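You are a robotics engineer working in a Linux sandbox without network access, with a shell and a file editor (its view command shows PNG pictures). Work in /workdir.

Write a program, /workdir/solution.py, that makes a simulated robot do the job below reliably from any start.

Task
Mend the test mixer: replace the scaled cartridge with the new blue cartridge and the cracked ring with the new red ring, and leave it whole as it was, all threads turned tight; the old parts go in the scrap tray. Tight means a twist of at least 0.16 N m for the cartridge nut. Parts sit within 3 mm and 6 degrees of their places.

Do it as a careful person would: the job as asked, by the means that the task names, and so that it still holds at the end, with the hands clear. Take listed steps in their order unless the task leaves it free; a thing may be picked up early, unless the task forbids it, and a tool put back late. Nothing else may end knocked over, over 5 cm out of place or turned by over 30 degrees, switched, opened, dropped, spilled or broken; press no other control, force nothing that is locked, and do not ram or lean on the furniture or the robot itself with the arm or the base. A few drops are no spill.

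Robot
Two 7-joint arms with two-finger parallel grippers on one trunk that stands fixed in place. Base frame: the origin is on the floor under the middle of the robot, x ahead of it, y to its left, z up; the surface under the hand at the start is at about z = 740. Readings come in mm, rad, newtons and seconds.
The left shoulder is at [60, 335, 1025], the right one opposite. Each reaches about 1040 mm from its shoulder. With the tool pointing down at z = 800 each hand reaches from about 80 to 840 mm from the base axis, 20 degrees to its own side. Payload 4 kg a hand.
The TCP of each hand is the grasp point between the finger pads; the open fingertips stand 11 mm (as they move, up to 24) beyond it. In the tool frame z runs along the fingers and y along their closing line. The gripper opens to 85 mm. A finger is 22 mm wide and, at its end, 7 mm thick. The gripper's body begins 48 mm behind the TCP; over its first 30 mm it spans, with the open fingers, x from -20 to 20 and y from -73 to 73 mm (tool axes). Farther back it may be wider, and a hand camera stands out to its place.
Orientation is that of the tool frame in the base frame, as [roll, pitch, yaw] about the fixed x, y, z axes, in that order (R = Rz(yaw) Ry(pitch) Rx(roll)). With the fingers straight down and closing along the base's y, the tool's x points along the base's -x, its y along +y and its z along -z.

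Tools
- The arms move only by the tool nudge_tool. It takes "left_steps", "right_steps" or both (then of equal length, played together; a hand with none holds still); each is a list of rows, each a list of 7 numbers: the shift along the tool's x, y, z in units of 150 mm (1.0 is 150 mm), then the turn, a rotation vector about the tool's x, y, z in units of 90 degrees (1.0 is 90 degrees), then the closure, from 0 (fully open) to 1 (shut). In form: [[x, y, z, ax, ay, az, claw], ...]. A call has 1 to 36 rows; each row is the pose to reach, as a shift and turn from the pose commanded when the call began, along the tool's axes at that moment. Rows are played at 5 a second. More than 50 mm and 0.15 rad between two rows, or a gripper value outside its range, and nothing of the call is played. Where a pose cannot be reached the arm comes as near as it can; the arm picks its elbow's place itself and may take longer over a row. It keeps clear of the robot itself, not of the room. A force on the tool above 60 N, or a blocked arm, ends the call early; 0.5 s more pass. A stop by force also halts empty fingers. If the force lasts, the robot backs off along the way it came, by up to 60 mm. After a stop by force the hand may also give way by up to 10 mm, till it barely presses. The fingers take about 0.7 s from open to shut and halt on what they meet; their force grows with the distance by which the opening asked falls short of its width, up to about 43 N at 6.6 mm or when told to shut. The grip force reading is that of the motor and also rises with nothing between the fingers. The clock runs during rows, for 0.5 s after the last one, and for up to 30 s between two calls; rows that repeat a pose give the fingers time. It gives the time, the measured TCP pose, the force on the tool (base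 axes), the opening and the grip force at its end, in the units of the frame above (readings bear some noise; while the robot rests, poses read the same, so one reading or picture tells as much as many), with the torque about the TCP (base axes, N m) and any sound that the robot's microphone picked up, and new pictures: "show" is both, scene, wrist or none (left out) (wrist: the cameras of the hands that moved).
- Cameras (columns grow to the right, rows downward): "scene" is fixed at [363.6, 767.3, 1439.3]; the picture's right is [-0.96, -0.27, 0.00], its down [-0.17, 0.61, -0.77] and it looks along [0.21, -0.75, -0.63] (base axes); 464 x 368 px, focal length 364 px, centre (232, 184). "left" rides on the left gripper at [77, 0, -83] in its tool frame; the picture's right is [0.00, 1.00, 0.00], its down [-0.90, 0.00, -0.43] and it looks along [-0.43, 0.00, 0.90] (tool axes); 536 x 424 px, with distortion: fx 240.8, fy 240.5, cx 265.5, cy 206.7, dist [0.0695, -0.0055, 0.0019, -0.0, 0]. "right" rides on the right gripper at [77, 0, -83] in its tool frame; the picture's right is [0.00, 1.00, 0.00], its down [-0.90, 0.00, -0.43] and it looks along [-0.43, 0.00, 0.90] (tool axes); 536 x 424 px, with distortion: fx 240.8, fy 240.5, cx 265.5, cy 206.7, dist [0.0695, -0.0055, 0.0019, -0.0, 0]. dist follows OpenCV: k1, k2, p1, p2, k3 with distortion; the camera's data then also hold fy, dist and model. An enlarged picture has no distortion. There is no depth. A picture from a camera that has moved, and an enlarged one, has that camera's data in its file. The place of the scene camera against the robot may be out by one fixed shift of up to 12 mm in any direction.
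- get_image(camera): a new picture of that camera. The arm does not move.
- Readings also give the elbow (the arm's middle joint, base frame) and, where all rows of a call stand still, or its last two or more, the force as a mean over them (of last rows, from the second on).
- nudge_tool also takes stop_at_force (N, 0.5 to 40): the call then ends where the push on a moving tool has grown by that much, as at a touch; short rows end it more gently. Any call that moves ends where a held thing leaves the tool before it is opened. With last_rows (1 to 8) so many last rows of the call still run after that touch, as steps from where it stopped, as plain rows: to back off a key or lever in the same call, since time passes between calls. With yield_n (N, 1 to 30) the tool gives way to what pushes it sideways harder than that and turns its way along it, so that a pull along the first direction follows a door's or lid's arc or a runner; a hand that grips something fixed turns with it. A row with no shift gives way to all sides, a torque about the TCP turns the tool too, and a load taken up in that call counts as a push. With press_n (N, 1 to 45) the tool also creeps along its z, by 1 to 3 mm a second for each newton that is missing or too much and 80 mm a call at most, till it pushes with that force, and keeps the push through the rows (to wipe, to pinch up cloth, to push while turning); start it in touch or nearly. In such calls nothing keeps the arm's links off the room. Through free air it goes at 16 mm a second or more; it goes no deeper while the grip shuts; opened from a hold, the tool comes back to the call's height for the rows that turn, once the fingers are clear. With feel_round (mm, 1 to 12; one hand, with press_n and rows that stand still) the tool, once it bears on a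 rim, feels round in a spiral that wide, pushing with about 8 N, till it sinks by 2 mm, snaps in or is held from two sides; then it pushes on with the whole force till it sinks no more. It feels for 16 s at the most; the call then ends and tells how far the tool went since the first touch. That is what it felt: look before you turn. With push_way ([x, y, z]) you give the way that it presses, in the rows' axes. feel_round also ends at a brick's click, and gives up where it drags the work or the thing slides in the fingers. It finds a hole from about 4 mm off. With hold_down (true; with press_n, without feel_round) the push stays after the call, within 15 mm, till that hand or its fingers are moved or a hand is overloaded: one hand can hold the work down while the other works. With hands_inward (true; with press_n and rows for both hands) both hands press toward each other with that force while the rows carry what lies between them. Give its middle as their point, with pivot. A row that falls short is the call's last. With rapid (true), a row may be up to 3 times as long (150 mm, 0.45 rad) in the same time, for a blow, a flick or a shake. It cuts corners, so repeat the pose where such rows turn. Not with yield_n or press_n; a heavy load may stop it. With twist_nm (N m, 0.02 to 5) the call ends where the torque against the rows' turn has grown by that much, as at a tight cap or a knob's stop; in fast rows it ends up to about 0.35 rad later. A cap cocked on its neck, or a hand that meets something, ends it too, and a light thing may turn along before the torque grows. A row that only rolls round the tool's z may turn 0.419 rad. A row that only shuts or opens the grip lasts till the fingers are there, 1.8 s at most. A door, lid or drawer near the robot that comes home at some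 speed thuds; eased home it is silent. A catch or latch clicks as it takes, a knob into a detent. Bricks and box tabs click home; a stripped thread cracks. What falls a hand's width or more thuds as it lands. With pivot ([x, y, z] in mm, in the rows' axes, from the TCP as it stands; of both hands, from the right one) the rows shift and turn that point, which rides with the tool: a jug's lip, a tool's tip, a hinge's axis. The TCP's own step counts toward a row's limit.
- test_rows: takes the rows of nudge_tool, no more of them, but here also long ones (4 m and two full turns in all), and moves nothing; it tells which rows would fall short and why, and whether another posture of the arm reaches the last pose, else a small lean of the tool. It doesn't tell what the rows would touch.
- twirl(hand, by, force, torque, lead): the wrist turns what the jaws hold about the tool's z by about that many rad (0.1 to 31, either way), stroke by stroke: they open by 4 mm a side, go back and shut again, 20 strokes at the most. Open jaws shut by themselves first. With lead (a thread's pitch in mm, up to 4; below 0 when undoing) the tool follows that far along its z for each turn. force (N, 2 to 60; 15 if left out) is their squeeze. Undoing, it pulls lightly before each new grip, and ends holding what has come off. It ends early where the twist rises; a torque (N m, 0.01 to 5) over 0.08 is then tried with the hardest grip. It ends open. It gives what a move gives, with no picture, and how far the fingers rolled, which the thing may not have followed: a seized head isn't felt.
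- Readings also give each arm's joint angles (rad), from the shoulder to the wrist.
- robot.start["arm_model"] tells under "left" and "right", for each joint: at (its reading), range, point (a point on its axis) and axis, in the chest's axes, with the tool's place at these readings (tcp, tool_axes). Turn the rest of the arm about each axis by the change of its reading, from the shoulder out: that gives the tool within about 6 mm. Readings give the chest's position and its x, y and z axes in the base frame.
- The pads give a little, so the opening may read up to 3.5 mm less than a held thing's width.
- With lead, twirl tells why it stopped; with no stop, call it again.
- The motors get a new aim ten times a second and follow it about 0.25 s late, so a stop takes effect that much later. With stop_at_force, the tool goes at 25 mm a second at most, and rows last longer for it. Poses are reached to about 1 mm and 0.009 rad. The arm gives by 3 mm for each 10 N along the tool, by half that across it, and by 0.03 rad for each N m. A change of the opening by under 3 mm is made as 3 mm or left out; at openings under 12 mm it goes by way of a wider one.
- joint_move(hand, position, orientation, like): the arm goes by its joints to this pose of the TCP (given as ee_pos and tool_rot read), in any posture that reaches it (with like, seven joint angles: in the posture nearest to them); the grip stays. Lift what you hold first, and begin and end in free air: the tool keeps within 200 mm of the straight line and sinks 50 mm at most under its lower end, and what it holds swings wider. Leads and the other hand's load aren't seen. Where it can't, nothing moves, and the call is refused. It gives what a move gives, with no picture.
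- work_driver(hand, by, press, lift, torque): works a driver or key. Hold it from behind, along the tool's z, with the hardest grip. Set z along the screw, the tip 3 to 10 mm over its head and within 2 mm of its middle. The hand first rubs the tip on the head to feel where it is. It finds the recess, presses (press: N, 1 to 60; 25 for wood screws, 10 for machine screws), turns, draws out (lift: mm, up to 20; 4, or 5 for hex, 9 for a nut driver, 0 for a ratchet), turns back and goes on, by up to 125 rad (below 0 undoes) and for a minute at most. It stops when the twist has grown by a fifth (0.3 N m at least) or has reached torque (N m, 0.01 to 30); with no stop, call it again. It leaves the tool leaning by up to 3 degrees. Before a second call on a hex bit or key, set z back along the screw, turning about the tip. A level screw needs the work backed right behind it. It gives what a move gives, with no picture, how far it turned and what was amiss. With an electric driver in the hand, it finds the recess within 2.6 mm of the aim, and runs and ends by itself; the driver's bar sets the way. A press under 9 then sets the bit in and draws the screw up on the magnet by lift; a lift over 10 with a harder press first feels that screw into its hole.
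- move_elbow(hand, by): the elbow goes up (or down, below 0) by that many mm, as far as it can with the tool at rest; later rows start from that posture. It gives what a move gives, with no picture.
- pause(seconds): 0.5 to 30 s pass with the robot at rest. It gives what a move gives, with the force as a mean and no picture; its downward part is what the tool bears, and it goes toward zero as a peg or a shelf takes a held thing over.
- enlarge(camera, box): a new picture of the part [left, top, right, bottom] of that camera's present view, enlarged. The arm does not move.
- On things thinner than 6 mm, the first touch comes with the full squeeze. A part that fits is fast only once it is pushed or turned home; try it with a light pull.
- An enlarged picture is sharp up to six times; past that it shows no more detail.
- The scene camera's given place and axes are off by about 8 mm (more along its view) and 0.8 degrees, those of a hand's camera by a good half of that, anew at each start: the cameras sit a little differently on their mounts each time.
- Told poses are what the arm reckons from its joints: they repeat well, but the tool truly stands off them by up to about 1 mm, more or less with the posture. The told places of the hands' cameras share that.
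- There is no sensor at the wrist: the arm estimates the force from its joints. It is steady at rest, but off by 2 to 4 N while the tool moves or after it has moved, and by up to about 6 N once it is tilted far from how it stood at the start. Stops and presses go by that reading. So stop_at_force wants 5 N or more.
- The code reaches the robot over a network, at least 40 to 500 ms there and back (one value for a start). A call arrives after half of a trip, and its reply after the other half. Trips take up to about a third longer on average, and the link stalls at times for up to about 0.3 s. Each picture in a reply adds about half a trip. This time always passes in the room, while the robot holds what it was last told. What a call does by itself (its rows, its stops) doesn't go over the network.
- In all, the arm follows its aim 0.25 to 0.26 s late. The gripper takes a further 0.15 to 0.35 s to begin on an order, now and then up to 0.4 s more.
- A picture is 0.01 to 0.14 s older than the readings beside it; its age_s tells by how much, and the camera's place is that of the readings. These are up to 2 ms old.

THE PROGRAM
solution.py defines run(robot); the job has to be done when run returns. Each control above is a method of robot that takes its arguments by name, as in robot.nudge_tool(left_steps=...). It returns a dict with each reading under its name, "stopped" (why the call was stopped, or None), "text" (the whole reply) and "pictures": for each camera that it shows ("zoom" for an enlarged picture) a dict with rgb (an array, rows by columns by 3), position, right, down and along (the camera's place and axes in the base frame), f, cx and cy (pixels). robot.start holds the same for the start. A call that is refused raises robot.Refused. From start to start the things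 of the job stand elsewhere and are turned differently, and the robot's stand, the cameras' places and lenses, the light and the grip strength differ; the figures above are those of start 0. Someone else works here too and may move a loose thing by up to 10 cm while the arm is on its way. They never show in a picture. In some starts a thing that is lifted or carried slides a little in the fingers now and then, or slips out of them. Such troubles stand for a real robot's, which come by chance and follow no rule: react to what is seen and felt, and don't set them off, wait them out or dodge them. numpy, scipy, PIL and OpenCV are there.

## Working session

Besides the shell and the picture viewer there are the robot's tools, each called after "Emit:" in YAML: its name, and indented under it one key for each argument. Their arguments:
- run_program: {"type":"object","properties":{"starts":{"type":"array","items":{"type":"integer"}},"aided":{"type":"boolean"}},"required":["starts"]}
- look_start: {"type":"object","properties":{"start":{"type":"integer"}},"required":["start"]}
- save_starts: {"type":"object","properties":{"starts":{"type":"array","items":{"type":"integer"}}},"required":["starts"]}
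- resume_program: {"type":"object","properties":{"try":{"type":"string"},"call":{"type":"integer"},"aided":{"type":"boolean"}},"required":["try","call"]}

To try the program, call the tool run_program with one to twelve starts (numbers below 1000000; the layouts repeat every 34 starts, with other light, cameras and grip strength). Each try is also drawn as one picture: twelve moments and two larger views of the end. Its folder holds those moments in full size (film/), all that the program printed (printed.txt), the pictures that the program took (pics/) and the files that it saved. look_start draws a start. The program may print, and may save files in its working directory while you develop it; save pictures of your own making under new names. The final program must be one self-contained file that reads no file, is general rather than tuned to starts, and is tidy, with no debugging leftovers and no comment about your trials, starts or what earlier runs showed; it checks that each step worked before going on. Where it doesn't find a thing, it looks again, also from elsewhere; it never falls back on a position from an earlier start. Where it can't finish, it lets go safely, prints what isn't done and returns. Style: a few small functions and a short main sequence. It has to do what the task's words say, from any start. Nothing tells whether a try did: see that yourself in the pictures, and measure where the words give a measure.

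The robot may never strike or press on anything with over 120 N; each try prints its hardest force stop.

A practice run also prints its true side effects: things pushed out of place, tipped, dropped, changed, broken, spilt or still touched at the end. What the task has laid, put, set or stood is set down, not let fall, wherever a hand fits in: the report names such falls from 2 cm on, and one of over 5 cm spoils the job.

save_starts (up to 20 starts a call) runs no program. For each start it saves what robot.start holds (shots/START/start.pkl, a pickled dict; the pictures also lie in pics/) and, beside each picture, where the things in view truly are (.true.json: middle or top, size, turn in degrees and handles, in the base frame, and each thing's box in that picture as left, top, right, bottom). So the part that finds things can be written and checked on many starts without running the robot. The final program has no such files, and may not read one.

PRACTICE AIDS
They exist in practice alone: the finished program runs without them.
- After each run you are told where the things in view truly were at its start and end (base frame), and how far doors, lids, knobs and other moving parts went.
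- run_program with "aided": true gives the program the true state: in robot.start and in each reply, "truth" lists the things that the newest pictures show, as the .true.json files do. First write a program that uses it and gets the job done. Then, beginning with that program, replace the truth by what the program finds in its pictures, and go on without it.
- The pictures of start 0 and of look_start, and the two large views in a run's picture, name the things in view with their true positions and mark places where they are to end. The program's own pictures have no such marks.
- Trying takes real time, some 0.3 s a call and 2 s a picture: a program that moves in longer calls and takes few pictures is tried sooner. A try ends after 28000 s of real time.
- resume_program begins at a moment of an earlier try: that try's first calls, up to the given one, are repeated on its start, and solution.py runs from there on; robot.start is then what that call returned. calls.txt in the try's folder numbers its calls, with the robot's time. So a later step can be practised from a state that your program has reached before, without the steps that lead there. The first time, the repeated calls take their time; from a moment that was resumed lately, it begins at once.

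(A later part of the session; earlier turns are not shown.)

```bash
cd /workdir && wc -l dev/p[1-5]*.py && cat dev/build.sh && cat dev/p1_parts.py dev/p2_see.py
```

```text
  265 dev/p1_parts.py
  168 dev/p2_see.py
  189 dev/p3_hand.py
  212 dev/p4_bench.py
  461 dev/p5_job.py
 1295 total
#!/bin/bash
cd /workdir
if [ "$1" = final ]; then cat dev/p[1-5]_*.py > solution.py; else cat dev/p[1-5]_*.py dev/harness.py $1 > solution.py; fi
python3 -c "import ast;ast.parse(open('solution.py').read())" && python3 -m pyflakes solution.py 2>/dev/null | head; wc -l solution.py
"""Mend the test mixer: take it apart, swap its cartridge and ring, and build it up again.

Lengths are in mm and angles in rad, in the base frame unless told otherwise. A pose is a
position and a rotation matrix. A thing's pose is the middle of its foot, with z along its axis.
"""
import contextlib
import itertools
from collections import namedtuple

import cv2
import numpy as np
from scipy.optimize import least_squares
from scipy.spatial.transform import Rotation

Pose = namedtuple("Pose", "p R")
UP = np.array([0.0, 0.0, 1.0])
DOWN = np.diag([-1.0, 1.0, -1.0])  # the tool's axes with the fingers straight down
TABLE = 740.0
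TIGHT = 0.4  # N m, for the cartridge nut
PITCH = 1.5  # of its thread
THREAD = 6 * np.pi  # the nut's way from the first touch till it is tight
ROLLS = (0.7, 2.0, 3.3, 1.3)  # how the hands like to be turned at the first try of a step, and at further ones


class Trouble(Exception):
    """A step did not work out."""


# ---------------------------------------------------------------- geometry

def turn(vector):
    return Rotation.from_rotvec(vector).as_matrix()


def yawed(angle):
    return turn(UP * angle)


def tipped(angle, by):
    """The axes of a thing whose top is tipped toward a heading."""
    return yawed(angle) @ turn([0, by, 0])


def heading(vector):
    return np.arctan2(vector[1], vector[0])


def nearest_angle(angle, to):
    return to + (angle - to + np.pi) % (2 * np.pi) - np.pi


def lifted(pose, by):
    return Pose(pose.p + UP * by, pose.R)


def shifted(pose, by):
    return Pose(pose.p + by, pose.R)


def place(pose, points):
    """Points given in a pose's own frame, in the outer frame."""
    return np.asarray(points, float) @ pose.R.T + pose.p


def compose(outer, inner):
    return Pose(place(outer, inner.p), outer.R @ inner.R)


def invert(pose):
    return Pose(-pose.R.T @ pose.p, pose.R.T)


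def gap(a, b):
    """The distance and the angle between two poses."""
    return np.linalg.norm(a.p - b.p), Rotation.from_matrix(a.R.T @ b.R).magnitude()


def apart(a, b):
    """The level distance between two poses."""
    return np.linalg.norm((a.p - b.p)[:2])


def slant(pose):
    """The angle between a pose's z axis and the vertical."""
    return np.arccos(np.clip(pose.R[2, 2], -1, 1))


def lattice(*axes):
    return np.stack(np.meshgrid(*axes, indexing="ij"), -1).reshape(-1, len(axes)).astype(float)


def circle(radius, z, count):
    a = np.arange(count) * 2 * np.pi / count
    return np.c_[radius * np.cos(a), radius * np.sin(a), np.full(count, float(z))]


def line(a, b):
    """Points from one place to another, and their tangents."""
    points = np.linspace(a, b, int(np.linalg.norm(b - a) / 2.5) + 2)
    return points, np.tile(b - a, (len(points), 1))


def fingertip(width):
    """How far the fingertips stand beyond the TCP at an opening."""
    return np.interp(width, [20, 35, 45, 56, 70, 85], [24.4, 23.2, 22.0, 20.2, 16.5, 11.1])


# ---------------------------------------------------------------- the things

class Part:
    """A turned part of the mixer.

    outline: (radius, height) of its outer edges, from the foot up; holes: the radii of the holes
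    in its foot and top; patch: (radius, height) of a circle that shows its colour; tips: how far
    over its foot the fingertips go; pinch: the height of the middle of the pads' touch; seat: its
    foot's height over the body's shoulder when fitted; mouth: that height where its close fit
    begins; clear: where it is free of the mixer; push: the force that sends it home.
    """
    TILTS = (0.0, np.pi / 2, np.pi)  # at which it can be put down

    def __init__(self, name, colour, outline, holes, patch, tips=0, pinch=0, seat=0, mouth=0, clear=74, push=0):
        self.name, self.colour, self.outline = name, colour, np.array(outline, float)
        self.holes, self.patch, self.tips, self.pinch = holes, circle(*patch, 24), tips, pinch
        self.seat, self.mouth, self.clear, self.push = seat, mouth, clear, push
        self.radius, self.height = self.outline.max(0)
        self.solids = [np.vstack([circle(r, z, 16) for r, z in [(outline[0][0], 0)] + outline])]  # convex pieces
        self.middle = UP * np.mean([z for r, z in outline if r == self.radius])  # of its widest section
        self.pose, self.lost = None, False

    def strokes(self, eye):
        """Points on the edges that may show from an eye, and their tangents; all in the part's frame."""
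        rims = [*self.outline] + [(r, z) for r, z in zip(self.holes, self.outline[[0, -1], 1]) if r]
        strokes = [(rim, np.cross(UP, rim)) for rim in (circle(r, z, int(10 + 2.5 * r)) for r, z in rims)]
        for (r, low), (r_above, high) in zip(self.outline, self.outline[1:]):
            if r == r_above and np.hypot(*eye[:2]) > r:
                for a in heading(eye) + np.array([-1, 1]) * np.arccos(r / np.hypot(*eye[:2])):
                    strokes.append(line(*lattice([r * np.cos(a)], [r * np.sin(a)], [low + 1.5, high - 1.5])))
        return strokes

    def hides(self, points):
        r, heights = self.outline.T
        wall = np.interp(points[..., 2], heights + np.arange(len(r)) * 1e-6, r, left=0, right=0)
        return np.hypot(points[..., 0], points[..., 1]) < wall - 0.25

    def attitudes(self):
        """The ways in which the part can rest: upright, upside down or on its side."""
        sides = [tipped(a, np.pi / 2) for a in np.arange(0, 6.2, np.pi / 12) if self.height > self.radius]
        return [np.eye(3)] + [DOWN] * (self.holes[0] != self.holes[1]) + sides

    def resting(self, spot, R):
        """The part's pose when it rests in an attitude with its middle over a spot."""
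        return Pose(spot - np.r_[(R @ self.middle)[:2], (np.vstack(self.solids) @ R[2]).min()], R)

    def turns(self, pose, count=24):
        """Some poses that count as the same as one."""
        return [Pose(pose.p, pose.R @ yawed(2 * np.pi * k / count)) for k in range(count)]

    def grips(self, leans):
        """The ways to hold the part, as its poses in the tool frame."""
        for lean in leans:
            R, tip = turn([0, lean, 0]) @ DOWN, fingertip(2 * self.radius)
            if abs(lean) > 0.5:
                yield Pose(UP * (tip - 7) - R @ self.middle, R)
            else:
                beyond = (self.pinch - self.tips - 11 * abs(np.sin(lean))) / np.cos(lean)
                yield Pose(UP * (tip - beyond) - R @ (UP * self.pinch), R)
            if abs(lean) == np.pi / 2 and self.height > 2 * self.radius:  # a slim part that lies, by its ends
                R = yawed(np.pi / 2) @ R
                yield Pose(UP * (fingertip(self.height) - 7) - R @ (UP * self.height / 2), R)

    def span(self, grip):
        """The opening at which the fingers hold the part in a grip."""
        return self.height if abs(grip.R[1, 2]) > 0.9 else 2 * self.radius


class Lever(Part):
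    """A hub with a handle along its x, a red and a blue dot on top, and a socket underneath."""
    DOTS = np.array([[4.0, -7.5, 25.0], [4.0, 7.5, 25.0]])
    TIP = np.array([95.0, 0.0, 16.0])
    TILTS = (0.0, 1.05, np.pi)

    def __init__(self):
        super().__init__("lever", "chrome", [(26, 0), (26, 22), (24, 24.2)], (0, 0), (18, 24),
                         tips=3, pinch=13, seat=52, mouth=67.5, clear=76, push=25)
        self.solids.append(lattice(np.linspace(20, 95, 6), [-11, 11], [16, 24]))

    def strokes(self, eye):
        if eye[2] > 0:
            rim = circle(4, 0, 24)
            return super().strokes(eye) + [(rim + dot, np.cross(UP, rim)) for dot in self.DOTS]
        rim, handle = circle(6.2, 0, 30), [line(*lattice([26, 93], [y], [16.5])) for y in (-10.7, 10.7)]
        return super().strokes(eye) + handle + [(rim, np.cross(UP, rim))]

    def hides(self, points):
        return super().hides(points) | (np.abs(points - [58, 0, 20]) < [37, 10.5, 3.5]).all(-1)

    def attitudes(self):
        return [np.eye(3)] + [tipped(a, np.pi) for a in np.arange(0, 6.2, 0.1)]

    def turns(self, pose, count=1):
        return [pose]

    def grips(self, leans):
        for grip, yaw in itertools.product(super().grips(leans), (0, -0.3, 0.3, np.pi, np.pi - 0.3, np.pi + 0.3)):
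            yield Pose(grip.p, grip.R @ yawed(yaw))


class Body(Part):
    """The mixer's body from its shoulder, with the spout along its x and the plate below."""
    SHOULDER, SPOUT = 112.0, 76.0  # heights over the table: of the shoulder, and of the spout's underside

    def __init__(self):
        super().__init__("mixer body", "brass", [(27.5, 0), (21.2, 0), (21.2, 12.8), (20, 14)], (0, 18.2), (19.2, 14))
        self.floor = lattice([-73, 73], [-73, 73], [20 - self.SHOULDER])
        column = np.vstack([circle(27.5, z, 16) for z in (self.floor[0, 2], 0)])
        self.solids += [column, lattice([0, 120], [-17, 17], [self.SPOUT - self.SHOULDER, -18])]


class Tray(Part):
    """The scrap tray; the edges of its rim tell where it stands."""

    def __init__(self):
        super().__init__("scrap tray", "red", [(75, 0), (75, 35)], (0, 0), (50, 4), pinch=30)
        self.floor = lattice([-61, 61], [-56, 56], [4])
        corners = np.array([[1, 1, 1], [-1, 1, 1], [-1, -1, 1], [1, -1, 1]])
        self.rims = [corners * [65, 60, 36.5], corners * [61, 56, 36.5]]
        self.solids = [np.vstack([rim[[k - 1, k]] for rim in self.rims]) for k in range(4)]

    def strokes(self, eye):
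        return [line(rim[k - 1], rim[k]) for rim in self.rims for k in range(4)]

    def hides(self, points):
        return np.zeros(points.shape[:-1], bool)

    def attitudes(self):
        return [yawed(a) for a in np.arange(0, 3.1, np.pi / 36)]

    def resting(self, spot, R):
        return Pose(spot * [1, 1, 0] + UP * TABLE, R)


def cartridge(name, colour):
    outline = [(17.5, 3), (17.5, 34), (16.6, 35.5), (11, 35.5), (11, 46.8), (9.9, 48.3),
               (4.5, 48.3), (4.5, 66.5), (3.1, 67.9)]
    return Part(name, colour, outline, (0, 0), (14, 30), tips=16, pinch=25, seat=0, mouth=14, clear=22, push=12)


def ring(name, colour):
    return Part(name, colour, [(16.9, 0.5), (16.9, 9.6)], (11.3, 11.3), (14, 9),
                tips=2, pinch=6, seat=38, mouth=48, push=10)


def nut():
    return Part("cartridge nut", "brass", [(24.6, 0), (24.6, 36)], (21.6, 11.5), (18, 32),
                tips=12, pinch=24, seat=2, mouth=14)


def ringed_nut():
    outline = [(24.6, 0), (24.6, 36), (16.9, 36.5), (16.9, 45.6)]
    return Part("nut with its ring", "brass", outline, (21.6, 11.3), (21, 35), pinch=24, seat=2)


def shroud():
    return Part("shroud", "chrome", [(28, 0), (28, 49.1), (25.5, 52)], (25.5, 7.5), (17, 44),
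                tips=19, pinch=35, seat=0, mouth=38, push=24)


# ---------------------------------------------------------------- pictures

STANDING = (5, 5, 1.5, 0.005, 0.005, 0.05)  # how far a guess may be out, along and about x, y and z
FITTED = (2.5, 2.5, 1.5, 0.003, 0.003, 0)
HELD = (3, 0.6, 4, 0.005, 0.08, 0.03)
ASKEW = (5, 5, 7, 0.16, 0.16, 0.16)


def camera_pose(picture):
    return Pose(np.array(picture["position"], float), np.c_[picture["right"], picture["down"], picture["along"]])


def corrected(camera, error):
    return compose(camera, Pose(error[:3], turn(error[3:])))


def table_gains(rgb):
    """Gains that take a camera's colour cast out, from a picture that mostly shows the green table."""
    height, width = rgb.shape[:2]
    return np.array([95, 120, 98]) / np.median(rgb[height // 7:height * 3 // 5, width // 5:-width // 5], (0, 1))


class View:
    """An enlarged (so undistorted) picture of a hand's camera, with the mount's error taken out."""

    def __init__(self, picture, hand):
        self.rgb = (picture["rgb"] * hand.gains).astype(np.float32)
        self.glare = (picture["rgb"][..., :2] > 240).all(-1).astype(np.float32)
        self.f, self.centre = picture["f"], np.array([picture["cx"], picture["cy"]])
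        self.told = camera_pose(picture)
        self.camera = corrected(self.told, hand.error)
        self.tool, self.width, self.load, self.grip = hand.pose, hand.width, hand.part, hand.grip
        self.fields = {}

    def project(self, points):
        d = (points - self.camera.p) @ self.camera.R
        return d[..., :2] / np.maximum(d[..., 2:], 1.0) * self.f + self.centre

    def sample(self, image, points):
        """An image's values at a table of points; 0 outside the picture."""
        return cv2.remap(image, self.project(points).astype(np.float32), None, cv2.INTER_LINEAR)

    def shows(self, points):
        """Which points lie in the picture, and neither behind the fingers nor behind what they hold."""
        pixels = self.project(points)
        inside = ((pixels > 3) & (pixels < np.array(self.rgb.shape[1::-1]) - 4)).all(-1)
        eye = place(invert(self.tool), self.camera.p)
        rays = place(invert(self.tool), points) - eye
        tip, half = fingertip(self.width), self.width / 2
        for level in np.arange(-12, 13, 3.0):
            along = (level - eye[0]) / np.minimum(rays[..., 0], -1e-6)
            y, z = np.abs(eye[1] + along * rays[..., 1]), eye[2] + along * rays[..., 2]
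            finger = (y > half - 0.7) & (y < half + 12 + np.clip(1.5 * (tip - 15 - z), 0, 60))
            inside &= ~((along < 1.02) & (z < tip + 1) & (finger | (z < -47)))
        if self.load:
            middle = place(self.grip, UP * self.load.height / 2) - eye
            size = np.hypot(self.load.radius, self.load.height / 2)
            miss = np.linalg.norm(np.cross(rays, middle), axis=-1) / np.linalg.norm(rays, axis=-1)
            inside &= (miss > size) | (np.linalg.norm(rays - middle, axis=-1) < size + 15)
        return inside

    def mask(self, colour):
        """1 where the picture has a colour, else 0."""
        r, g, b = cv2.split(np.log(cv2.GaussianBlur(self.rgb, (0, 0), 0.9) + 2))
        r, b = r - g, b - g
        red = (r > 0.42) & (b > -0.45 * r - 0.1)
        blue = (b - r > 0.35) & (b > 0.08)
        brass = (b < np.where(r > 0, -0.42, -0.8)) & ~red  # olive where it mirrors the table
        green = (r < -0.11) & (b < -0.07) & (b - r < 0.3) & (g > 3) & ~brass
        tan = (r - b > 0.2) & (r > 0.04) & ~red
        return {"green": green, "red": red, "blue": blue, "brass": brass, "tan": tan,
                "chrome": ~(red | blue | brass)}[colour].astype(np.float32)

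    def blobs(self, colour, z, least, most):
        """The middles of a colour's patches at the height z whose areas lie in a range (mm²)."""
        _, _, stats, pixels = cv2.connectedComponentsWithStats(self.mask(colour).astype(np.uint8))
        rays = np.c_[(pixels[1:] - self.centre) / self.f, np.ones(len(pixels) - 1)] @ self.camera.R.T
        depth = (z - self.camera.p[2]) / np.minimum(rays[:, 2], -1e-6)
        area = stats[1:, cv2.CC_STAT_AREA] * (depth / self.f) ** 2 / np.linalg.norm(rays, axis=1)
        return (self.camera.p + rays * depth[:, None])[(area > least) & (area < most)]

    def dot_pairs(self, z):
        """The pairs of a red and a blue dot, as on the lever, at the height z."""
        pairs = itertools.product(self.blobs("red", z, 12, 90), self.blobs("blue", z, 12, 90))
        return [np.array(pair) for pair in pairs if 11 < np.linalg.norm(pair[0] - pair[1]) < 19]

    def edge_field(self, blur):
        """The strength of edges at a blur (pixels), as a vector at twice their normal's angle."""
        blur = round(max(blur, 1.0), 1)
        if blur not in self.fields:
            image = cv2.GaussianBlur(np.sqrt(self.rgb), (0, 0), blur)
            gx, gy = (cv2.Sobel(image, cv2.CV_32F, *axis) * blur / 8 for axis in ((1, 0), (0, 1)))
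            xx, xy, yy = (gx * gx).sum(2), (gx * gy).sum(2), (gy * gy).sum(2)
            size = np.sqrt(xx + yy) + 1e-6
            self.fields[blur] = np.dstack([xx - yy, 2 * xy]) / (size * (size + 0.2))[..., None]
        return self.fields[blur]


def visible_edges(view, part, pose):
    """Points on the edges that a part shows in a view, and their tangents, in the part's frame."""
    eye = place(invert(pose), view.camera.p)
    points, tangents = map(np.vstack, zip(*part.strokes(eye)))
    rays = (eye - points) / np.linalg.norm(eye - points, axis=1, keepdims=True)
    hidden = part.hides(points[:, None] + rays[:, None] * np.arange(1.0, 70, 1.5)[:, None]).any(1)
    keep = ~hidden & view.shows(place(pose, points))
    return points[keep], tangents[keep] / np.linalg.norm(tangents[keep], axis=1, keepdims=True)


def edge_scores(view, part, pose, trials, blur):
    """How well (0 to 1) the edges that a part shows at a pose match a picture, at a row of poses near it."""
    points, tangents = visible_edges(view, part, pose)
    if len(points) < 40:
        return np.zeros(len(trials.p))
    along = view.project(place(pose, points + 0.1 * tangents)) - view.project(place(pose, points))
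    double = 2 * np.arctan2(along[:, 0], -along[:, 1])
    field = view.edge_field(blur * view.f / np.linalg.norm(view.camera.p - place(pose, UP * part.pinch)))
    edges = view.sample(field, points @ trials.R.swapaxes(-1, -2) + trials.p[:, None])
    return (edges[..., 0] * np.cos(double) + edges[..., 1] * np.sin(double)).mean(1)


def match(view, part, guess, spread, axes=np.eye(3)):
    """The best score of a part near a guess, and its pose there; 0 unless its colour or a glare shows too.

    spread: how far the guess may be out along and about the given axes. The search draws poses
    at random, and narrows down on the best of them while the picture gets sharper.
    """
    pivot, spread = UP * part.pinch, np.array(spread, float) + 1e-6
    dice, mean, scatter = np.random.default_rng(0), np.zeros(6), np.eye(6)

    def poses(draws):
        R = turn((draws * spread)[..., 3:] @ axes.T) @ guess.R
        return Pose(place(guess, pivot) + (draws * spread)[..., :3] @ axes.T - R @ pivot, R)

    for blur in (1.6, 1.1, 0.8, 0.55, 0.55, 0.4, 0.4, 0.28, 0.28, 0.2, 0.2, 0.2, 0.2):
        draws = dice.multivariate_normal(mean, scatter, 2500 if blur > 1 else 500)
        scores = edge_scores(view, part, poses(mean), poses(draws), blur)
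        best = np.argsort(0.002 * (draws ** 2).sum(1) - scores)[:25]
        shift, mean = draws[best] - mean, np.average(draws[best], 0, np.arange(25, 0, -1) ** 2)
        scatter = 0.8 * np.cov(draws[best].T) + 0.15 * shift.T @ shift / 25 + 0.1 * scatter
    patch = place(poses(mean), part.patch)
    coloured = view.sample(np.maximum(view.mask(part.colour), view.glare), patch[None])[0][view.shows(patch)]
    return scores[best[0]] * (coloured.sum() > 0.35 * len(coloured)), poses(mean)


def recognise(view, part, guesses, spread=STANDING, axes=np.eye(3)):
    """A part's best score and pose near some guesses; that it is askew is believed only if it matches much better."""
    matches = [(0.0, None)]
    for guess in guesses:
        score, pose = match(view, part, guess, ASKEW, axes)
        doubt = 0.06 + 0.15 * np.linalg.norm(pose.R[:, 2] - guess.R[:, 2])
        matches += [match(view, part, guess, spread, axes), (score - doubt, pose)]
    return max(matches, key=lambda option: option[0])


def likely_poses(view, part, spots):
    """Where among some spots a part most likely rests: the best few poses at each of the best few places."""
    tiles, places = np.round(spots[:, :2] / 60), []
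    for tile in np.unique(tiles, axis=0):
        group, options = spots[(tiles == tile).all(1)], []
        for R in part.attitudes():
            trials = part.resting(group, R)
            scores = edge_scores(view, part, part.resting(group.mean(0), R), trials, 2.0)
            options.append((scores.max(), Pose(trials.p[scores.argmax()], R)))
        places.append(sorted(options, key=lambda option: -option[0])[:3])
    places.sort(key=lambda options: -options[0][0])
    return [[pose for _, pose in options] for options in places[:3] if options[0][0] > 0.7 * places[0][0][0]]
```

```bash
cd /workdir && cat dev/p3_hand.py dev/p4_bench.py
```

```text
# ---------------------------------------------------------------- the hands

WRIST, UPPER_ARM, FOREARM, REACH = 309.5, 420.0, 315.0, 726.0
FULL_WIDTH = 85.0
SIGHT_LINE = np.vstack([np.linspace([30, y, -25], [70, y, -70], 4) for y in (-8, 8)])  # from the camera to the fingers


def hand_points(width):
    """Points on the hand's outside at an opening, in the tool frame."""
    half, tip = width / 2, fingertip(width)
    side = np.vstack([lattice([-11, -4, 4, 11], [half, half + 7], [tip]),
                      lattice([-11, 0, 11], [half + 14], [tip - 15]),
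                      lattice([-20, 0, 20], [half + 10, half + 22, half + 34], [tip - 40]),
                      lattice([-22, 0, 22], [5, 25, 50, 75], [-46]),
                      lattice([-58, -40, -20, 0, 20, 40], [0, 25, 45], [-65, -120, -180]),
                      lattice([60, 80, 100], [0, 26], [-70, -120]),
                      lattice([60, 84], [25, 48], [-106, -180]),
                      lattice([-55, 0, 55], [0, 55], [-240, -WRIST])])
    return np.vstack([side, side * [1, -1, 1]])


class Hand:
    """One arm with its gripper and camera.

    Its orientations are told by a tilt (a rotation vector from straight down) and a roll (0 with
    the camera toward the shoulder). The last joint lets the roll run from about 0 to a full turn.
    """

    def __init__(self, robot, side):
        self.robot, self.side, self.sign = robot, side, {"right": 1, "left": -1}[side]
        self.shoulder = np.array([60.0, -335.0 * self.sign, 1025.0])
        self.lens = robot.start["pictures"][side]
        self.gains = table_gains(self.lens["rgb"])
        self.error = np.zeros(6)  # of the camera's mount: shift and turn
        self.opening, self.part, self.grip = FULL_WIDTH, None, None  # grip: the held part's pose in the tool frame
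        self.heard, self.favoured_roll = "", ROLLS[0]
        self.read(robot.start)
        self.mount = compose(invert(self.pose), camera_pose(self.lens))
        self.home, self.posture = self.posed([330, -430 * self.sign, 1080], np.zeros(3), 0.7), list(self.joints)

    def read(self, reply, asked=None):
        rotation = Rotation.from_euler("xyz", reply[f"{self.side}_tool_rot"])
        self.pose = Pose(np.array(reply[f"{self.side}_ee_pos"], float), rotation.as_matrix())
        self.width = reply[f"{self.side}_gripper_width"]
        self.joints = reply[f"{self.side}_joint angles"]
        self.stopped = reply["stopped"] or ""
        self.heard += str(reply.get("heard", ""))
        self.aim = self.pose  # the pose that the arm was last told to take, as far as it is known
        if asked and not self.stopped and gap(asked, self.pose)[0] < 2 and gap(asked, self.pose)[1] < 0.02:
            slack = Rotation.from_matrix(self.pose.R @ asked.R.T).as_rotvec()
            self.aim = Pose(asked.p + 0.3 * (self.pose.p - asked.p), turn(0.3 * slack) @ asked.R)

    def posed(self, position, tilt, roll):
        yaw = heading(position - self.shoulder) - self.sign * roll
        return Pose(np.asarray(position, float), turn(tilt) @ yawed(yaw) @ DOWN)

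    def angles(self, tool):
        """The tilt and roll of a pose of the tool."""
        axis = np.array([tool.R[1, 2], -tool.R[0, 2], 0.0])
        tilt = axis / max(np.linalg.norm(axis), 1e-9) * (np.pi - slant(tool))
        yaw = heading(turn(-tilt) @ -tool.R[:, 0])
        return tilt, self.sign * (heading(tool.p - self.shoulder) - yaw) % (2 * np.pi)

    def stretch(self, tool):
        """The way from the shoulder to the wrist."""
        return tool.p - WRIST * tool.R[:, 2] - self.shoulder

    def strain(self, tool):
        """How awkward a pose of the tool is; infinite where the arm can't take it."""
        way = self.stretch(tool)
        length = np.linalg.norm(way)
        tilt, roll = self.angles(tool)
        if way[0] < 180 or not 300 < length <= REACH or not 0.28 < roll < 2 * np.pi - 0.28:
            return np.inf
        bend = np.arccos((length ** 2 + FOREARM ** 2 - UPPER_ARM ** 2) / (2 * length * FOREARM))
        along, _, over = tool.R[:, 2] @ tipped(heading(way), bend - np.arcsin(way[2] / length))  # the forearm's axes
        if along < np.cos(2.0) or over > -0.15:  # the wrist would be bent too far, or flip over
            return np.inf
        return 6 * np.linalg.norm(tilt) + 0.1 * abs(roll - self.favoured_roll) + length / REACH

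    def within_reach(self, tool):
        """A pose of the tool, leant toward the shoulder as far as the arm's length asks for."""
        axis = np.cross(tool.p - self.shoulder, UP)
        for _ in range(80):
            if np.linalg.norm(self.stretch(tool)) > REACH:
                tool = Pose(tool.p, turn(0.01 * axis / np.linalg.norm(axis)) @ tool.R)
        return tool

    def path(self, goal, step):
        """Poses from the tool's own to a goal, rolling the way that the last joint allows."""
        (tilt, roll), (goal_tilt, goal_roll) = self.angles(self.aim), self.angles(goal)
        roll = nearest_angle(roll, np.pi - self.joints[6])
        if gap(self.aim, goal)[1] < 0.3:
            goal_roll = nearest_angle(goal_roll, roll)
        elif not 0.25 < goal_roll < 2 * np.pi - 0.25:
            goal_roll = nearest_angle(goal_roll, np.clip(roll, 1, 2 * np.pi - 1))
        start, end = np.r_[self.aim.p, tilt, roll], np.r_[goal.p, goal_tilt, goal_roll]
        for count in itertools.count(max(1, int(np.ceil(np.linalg.norm(goal.p - self.aim.p) / step)))):
            poses = [self.within_reach(self.posed(s[:3], s[3:6], s[6])) for s in np.linspace(start, end, count + 1)[1:]]
            if count > 70 or all(gap(a, b)[1] < 0.13 for a, b in zip([self.aim] + poses, poses)):
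                return poses

    def play(self, poses, **options):
        """Play poses as rows; tells whether the call ended early."""
        steps = [compose(invert(self.aim), pose) for pose in poses]
        rows = [[*(step.p / 150).tolist(), *(Rotation.from_matrix(step.R).as_rotvec() / (np.pi / 2)).tolist(),
                 float(1 - self.opening / FULL_WIDTH)] for step in steps]
        self.read(self.robot.nudge_tool(**{f"{self.side}_steps": rows}, **options), poses[-1])
        if self.part and ("held thing" in self.stopped or self.width < 2 * self.part.radius - 8):
            self.lose()
        return bool(self.stopped)

    def lose(self):
        part, self.part = self.part, None
        part.pose, part.lost = compose(self.pose, self.grip), True
        raise Trouble(f"the {part.name} slipped out of the fingers")

    def follow(self, poses):
        """Play any number of poses; returns how far the tool stays from the last."""
        for first in range(0, len(poses), 22):
            if self.play(poses[first:first + 22] + poses[-1:] * (first + 22 >= len(poses))):
                raise Trouble(f"the {self.side} arm was stopped: {self.stopped}")
        return gap(self.pose, poses[-1])[0]

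    def glide(self, goal, step=40.0):
        """Go to a pose through free air; an arm that doesn't get there goes back."""
        start = self.aim
        if self.follow(self.path(goal, step)) > 5 and self.follow(self.path(goal, step)) > 12:
            self.follow(self.path(start, step))
            raise Trouble(f"the {self.side} arm fell short")

    def unwind(self):
        """Go home in the arm's first posture, which a wrist that has flipped over does not find by itself."""
        self.follow(self.path(lifted(self.aim, max(0, self.home.p[2] - self.pose.p[2])), 40))
        position, orientation = self.home.p.tolist(), Rotation.from_matrix(self.home.R).as_euler("xyz").tolist()
        with contextlib.suppress(self.robot.Refused):
            reply = self.robot.joint_move(hand=self.side, position=position, orientation=orientation, like=self.posture)
            self.read(reply)

    def settle(self, goal):
        """Go to a pose nearby as exactly as the arm can."""
        for _ in range(2):
            shift, angle = gap(self.pose, goal)
            if shift > 0.8 or angle > 0.008:
                self.glide(goal, 15)

    def feel(self, goal, force=7.0):
        """Go slowly to a pose nearby; tells whether a touch ended the move."""
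        return self.play(self.path(goal, max(2.5, gap(self.pose, goal)[0] / 30)), stop_at_force=force)

    def press(self, force, **options):
        """Push straight down with a force."""
        if not self.play([self.aim] * 6, press_n=force, push_way=(self.pose.R.T @ -UP).tolist(), **options):
            self.play([lifted(self.aim, 0.65 * force)])  # the arm's aim has crept down by that much

    def set_opening(self, width):
        self.opening = min(width, FULL_WIDTH)
        self.play([self.aim] * 2)

    def roll_to(self, last_joint):
        """Turn about the tool's z till the last joint stands at an angle; returns by how much."""
        by = self.sign * (self.joints[6] - last_joint)
        for _ in range(2):
            turns = np.linspace(0, by / 2, int(abs(by) / 0.76) + 2)[1:]
            if self.play([Pose(self.aim.p, self.aim.R @ yawed(angle)) for angle in turns]):
                raise Trouble(f"the {self.side} hand was stopped: {self.stopped}")
        return by

    def twirl(self, **options):
        """Turn what the jaws hold; returns how far the fingers rolled."""
        reply = self.robot.twirl(hand=self.side, **options)
        self.read(reply)
        return reply["fingers rolled"]

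    def look(self, point=None, radius=0.0):
        """A view of a point and what lies within a radius of it; without one, the camera's whole view."""
        size = np.array(self.lens["rgb"].shape[1::-1], float)
        half, middle = size / 2, size / 2
        if point is not None:
            d = place(invert(compose(self.pose, self.mount)), point) - self.error[:3]
            flat = d[:2] / max(d[2], 1.0)
            k1, k2 = self.lens.get("dist", (0, 0))[:2]
            bent = flat * (1 + k1 * (flat @ flat) + k2 * (flat @ flat) ** 2)
            half = size / size[1] * np.clip(self.lens["f"] * radius / max(d[2], 1.0), 36, size[1] / 2)
            middle = np.clip(self.lens["f"] * bent + [self.lens["cx"], self.lens["cy"]], half, size - half)
        reply = self.robot.enlarge(camera=self.side, box=[int(x) for x in np.r_[middle - half, middle + half]])
        return View(reply["pictures"]["zoom"], self)


# ---------------------------------------------------------------- the bench

PLAY = 20.0  # by which the fingers open wider than a part
# The angles between the tool and a part's axis at which it is gripped: standing, and tumbled over.
LEANS = (0.0, 0.08, -0.08, 0.16, -0.16, 0.24, -0.24, 0.32, -0.32, 0.4, -0.4)
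TUMBLES = np.outer((0.6, 0.75, 0.9, 1.3, np.pi / 2, 1.85, 2.15, 2.35, 2.5, 2.8, 3.1), (1, -1)).ravel()
PUSHING = [tipped(a, tilt) @ yawed(roll) @ DOWN  # the tool's axes for a push
           for a, tilt, roll in lattice(np.arange(12) * np.pi / 6, (0.1, 0.45, 0.8, 0.95), (0, np.pi / 2, np.pi))]
Plan = namedtuple("Plan", "hand grip start end")
CELL, CORNER, CELLS = 2.5, np.array([100.0, -800.0]), (420, 640)  # the map of the table


def tool_for(pose, grip):
    return compose(pose, invert(grip))


def cells(points):
    """The map's row and column for some points."""
    return np.clip(np.round((points[..., :2] - CORNER) / CELL), 0, np.array(CELLS) - 1).astype(np.int32)


def distance_to(mask):
    return np.minimum(cv2.distanceTransform((~mask).astype(np.uint8), cv2.DIST_L2, 5), 1000) * CELL


def widened(heights, by):
    size = 2 * round(by / CELL) + 1
    return cv2.dilate(heights, cv2.getStructuringElement(cv2.MORPH_ELLIPSE, (size, size)))


def height_map(solids):
    heights = np.zeros(CELLS, np.float32)
    for solid in sorted(solids, key=lambda points: points[:, 2].max()):
        cv2.fillConvexPoly(heights, cv2.convexHull(cells(solid)[:, ::-1].copy()), solid[:, 2].max())
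    return heights


def depth_in(heights, points):
    """How far the deepest of some points lies under a map of heights."""
    return (heights[tuple(cells(points).T)] - points[:, 2]).max()


class Bench:
    """What is known of the table and the things on it, and the ways of the hands between them."""

    def __init__(self, robot):
        self.hands = [Hand(robot, "right"), Hand(robot, "left")]
        self.body, self.tray, self.nut, self.shroud, self.lever = Body(), Tray(), nut(), shroud(), Lever()
        self.old_cartridge, self.old_ring = cartridge("scaled cartridge", "tan"), ring("cracked ring", "brass")
        self.new_cartridge, self.new_ring = cartridge("blue cartridge", "blue"), ring("red ring", "red")
        self.things = [self.body, self.old_cartridge, self.new_cartridge, self.nut, self.old_ring, self.new_ring,
                       self.shroud, self.lever, self.tray]
        self.grid = lattice(np.arange(CELLS[0]), np.arange(CELLS[1]), [0]).reshape(*CELLS, 3) * CELL + [*CORNER, TABLE]
        self.seen, self.bare = np.zeros(CELLS, bool), np.zeros(CELLS, bool)
        self.ground = np.full(CELLS, TABLE, np.float32)

    def set_mixer(self, lever):
        """Place the whole mixer by its lever's pose."""
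        self.body.pose = lifted(lever, -self.lever.seat)
        for part in (self.old_cartridge, self.nut, self.old_ring, self.shroud, self.lever):
            part.pose = self.seat_of(part)

    def seat_of(self, part):
        return lifted(self.body.pose, part.seat)

    def sunk(self, thing, pose):
        """How far a thing at a pose would lie under its seat or in the table."""
        if self.on_mixer(pose):
            return self.seat_of(thing).p[2] - pose.p[2]
        return TABLE - place(pose, thing.solids[0])[:, 2].min()

    def note(self, thing, pose):
        """Take a thing to be where it was seen, but no lower than it can be."""
        thing.pose, thing.lost = lifted(pose, max(self.sunk(thing, pose), 0)), False

    def lodgings(self, part):
        """Poses in which a part that has fallen on the mixer may lie there: in its fit, or cocked in the mouth."""
        mouth, attitudes = self.body.pose.p + UP * part.mouth, [tipped(a, 0.75) for a in np.arange(6) * np.pi / 3]
        cocked = [Pose(mouth - 12 * R[:, 2] * [1, 1, 0], R) for R in attitudes]
        return [lifted(self.body.pose, z) for z in np.linspace(part.seat, part.mouth, 3)] + cocked

    def chart(self, view):
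        """Note where the table is bare. What hides a large part of it, as the card does, counts as a steep ramp."""
        shown = view.shows(self.grid)
        self.seen |= shown
        self.bare |= shown & (view.sample(view.mask("green"), self.grid) > 0.5)
        hidden = ~self.bare & (self.grid[..., 0] > 400)
        bulky = hidden & self.seen & (distance_to(self.seen & (distance_to(~hidden) > 110)) < 150)
        self.ground = (TABLE + bulky * np.minimum(2 * CELL * np.cumsum(bulky, 0), 280)).astype(np.float32)

    def placed(self, without=()):
        """The things that rest at known places."""
        gone = [*without] + [hand.part for hand in self.hands]
        return [thing for thing in self.things if thing.pose and not thing.lost and thing not in gone]

    def solids(self, without=()):
        return [place(thing.pose, solid) for thing in self.placed(without) for solid in thing.solids]

    def heights(self, without=(), under=np.inf):
        """A map of how high things stand on the table; pieces that begin above a height are left out."""
        solids = [solid for solid in self.solids(without) if solid[:, 2].min() < under]
        return np.max([self.ground, self.floors()[..., 2], height_map(solids)], 0).astype(np.float32)

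    def floors(self):
        """The map's points on what a part can come to rest on: the table, the mixer's plate and the tray."""
        floors = height_map(place(thing.pose, thing.floor) for thing in (self.body, self.tray) if thing.pose)
        return np.dstack([self.grid[..., :2], np.maximum(floors, TABLE)])

    def on_mixer(self, pose):
        return apart(pose, self.body.pose) < 30 and pose.p[2] > self.body.pose.p[2] - 30

    def on_thread(self, part, pose):
        """Whether a pose is the nut's on its thread, and not just cocked over it."""
        return part is self.nut and self.on_mixer(pose) and (slant(pose) < 0.1 or self.sunk(part, pose) > -4)

    def in_tray(self, part):
        return (np.abs(place(compose(invert(self.tray.pose), part.pose), part.middle)) < [55, 50, 35]).all()

    def rise(self, part, pose):
        """How far a part goes straight up from a pose before it is free."""
        return part.clear - part.seat if self.on_mixer(pose) else 40.0

    def stances(self, hand, part, grips, spots, slack=1.5):
        """For each grip, the best way to hold a part at one of some poses: its cost, and that pose."""
        fitted = [thing for thing in self.placed(without=[self.body]) if self.on_mixer(thing.pose)]
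        heights = self.heights(without=[part, *fitted] if self.on_mixer(spots[0]) else [part])
        margins = [(widened(heights, margin), price) for margin, price in ((2, np.inf), (8, 3), (16, 1), (28, 0.3))]
        rise = self.rise(part, spots[0])
        for grip in grips:
            best = np.inf, None
            span = part.span(grip)
            points = np.vstack([hand_points(span), hand_points(min(span + PLAY, FULL_WIDTH)), SIGHT_LINE])
            for spot in spots:
                tool = tool_for(spot, grip)
                cost = (hand.strain(tool) + hand.strain(lifted(tool, rise))) / 2
                if cost < best[0]:
                    cost += sum(price for margin, price in margins if depth_in(margin, place(tool, points)) > slack)
                    best = min(best, (cost, spot), key=lambda option: option[0])
            yield best

    def plan(self, part, goals, hands=None):
        """The best hand and grip to take a part to one of some poses, and the tool's pose at both ends; or None."""
        covered = depth_in(self.heights(without=[part]), place(part.pose, np.vstack(part.solids))) > Body.SPOUT - 10
        if covered and not self.on_mixer(part.pose):
            return None
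        screwing = self.on_thread(part, part.pose) or self.on_thread(part, goals[0])
        grips = list(part.grips(TUMBLES if slant(part.pose) > 0.5 else [0.0] if screwing else LEANS))
        options = [(np.inf, None)]
        for hand in hands or self.hands:
            starts = self.stances(hand, part, grips, part.turns(part.pose))
            holds = [(cost, grip, start) for grip, (cost, start) in zip(grips, starts) if start]
            ends = self.stances(hand, part, [grip for _, grip, _ in holds], goals)
            options += [(first + last + 0.1 * part.span(grip), Plan(hand, grip, tool_for(start, grip), tool_for(end, grip)))
                        for (first, grip, start), (last, end) in zip(holds, ends) if end]
        return min(options, key=lambda option: option[0])[1]

    def pushes(self, part):
        """The level strokes of shut fingers that push a part: their cost, the hand, and the tool at both ends."""
        roof, fingers = TABLE + Body.SPOUT - 4, hand_points(0)
        whole, low = self.heights([part]), self.heights([part], under=roof)
        middle, outline = place(part.pose, part.middle), place(part.pose, part.solids[0])
        gangway, room = distance_to(low > middle[2] - 3), distance_to(whole > TABLE + 25)
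        whole, low = widened(whole, 3), widened(low, 3)
        for angle, length in itertools.product(np.arange(16) * np.pi / 8, (40, 55, 70, 90)):
            way = yawed(angle)[:, 0]
            stroke, end = np.linspace(0, length, 8)[:, None] * way, middle + (length - 15) * way
            if gangway[tuple(cells(middle + stroke[2:]).T)].min() < part.radius - 4:
                continue
            cost = 0.1 * max(end[0] - 650, 0) - 0.5 * min(room[tuple(cells(end))], 110)
            for R in PUSHING:
                start = Pose(middle + way * (((outline - middle) @ way).min() - 16) - fingertip(0) * R[:, 2], R)
                start = lifted(start, depth_in(low, np.vstack(place(start, fingers) + stroke[:, None])) + 2.5)
                swept, stop = place(start, fingers) + stroke[:, None], shifted(start, stroke[-1])
                clear = depth_in(whole, swept[0]) < 0 and depth_in(whole, swept[swept[..., 2] > roof]) < -8
                for hand in self.hands if clear and swept[..., 2].min() < middle[2] + 5 else ():
                    yield cost + hand.strain(lifted(start, 40)) + hand.strain(stop), hand, start, stop

    def travel(self, hand, goal):
        """Go up, across and down to a pose, clear of all things; the other hand makes room first."""
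        for other in self.hands:
            if abs(other.joints[4]) > 2 and not other.part:
                other.unwind()
            if other is not hand and apart(other.pose, other.home) > 30:
                self.cross(other, other.home)
        self.cross(hand, hand.within_reach(goal))

    def cross(self, hand, goal):
        load = [place(hand.grip, solid) for solid in hand.part.solids] if hand.part else []
        points = np.vstack([hand_points(hand.width), SIGHT_LINE, *load])
        heights = np.maximum(widened(self.heights(), 20) + 12, TABLE + 78)
        level = max(tool.p[2] + depth_in(heights, place(tool, points)) for tool in [hand.pose] + hand.path(goal, 12))
        if level > hand.pose.p[2] + 3:
            hand.glide(lifted(hand.aim, level - hand.aim.p[2]))
        if level > goal.p[2] + 3:
            hand.glide(lifted(goal, level - goal.p[2]))
        hand.glide(goal)

    def free_poses(self, hand, part, tilt):
        """Good poses for a part on the bare table: with room round them, near the mixer, and handy for a hand."""
        room = distance_to(~self.bare | (self.heights() > TABLE + 1))[::8, ::8]
        room -= max(np.hypot(*solid[:, :2].T).max() for solid in part.solids)
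        spots = self.grid[::8, ::8][room > 20]
        worth = (np.minimum(room[room > 20], 90) - 0.15 * np.linalg.norm(spots - self.body.pose.p, axis=-1)
                 - 0.5 * np.maximum(np.abs(np.linalg.norm((spots - hand.shoulder)[:, :2], axis=-1) - 500) - 100, 0))
        spots = spots[np.argsort(-worth)[:40:8]]
        if not len(spots):
            raise Trouble(f"there is no room for the {part.name}")
        angles, spins = ((-1.6, -0.8, 0.8, 1.6), 2) if tilt else (np.arange(12) * np.pi / 6, 1)
        return [pose for spot in spots for angle in angles
                for pose in part.turns(part.resting(spot, tipped(heading(hand.shoulder - spot) + angle, tilt)), spins)]
```

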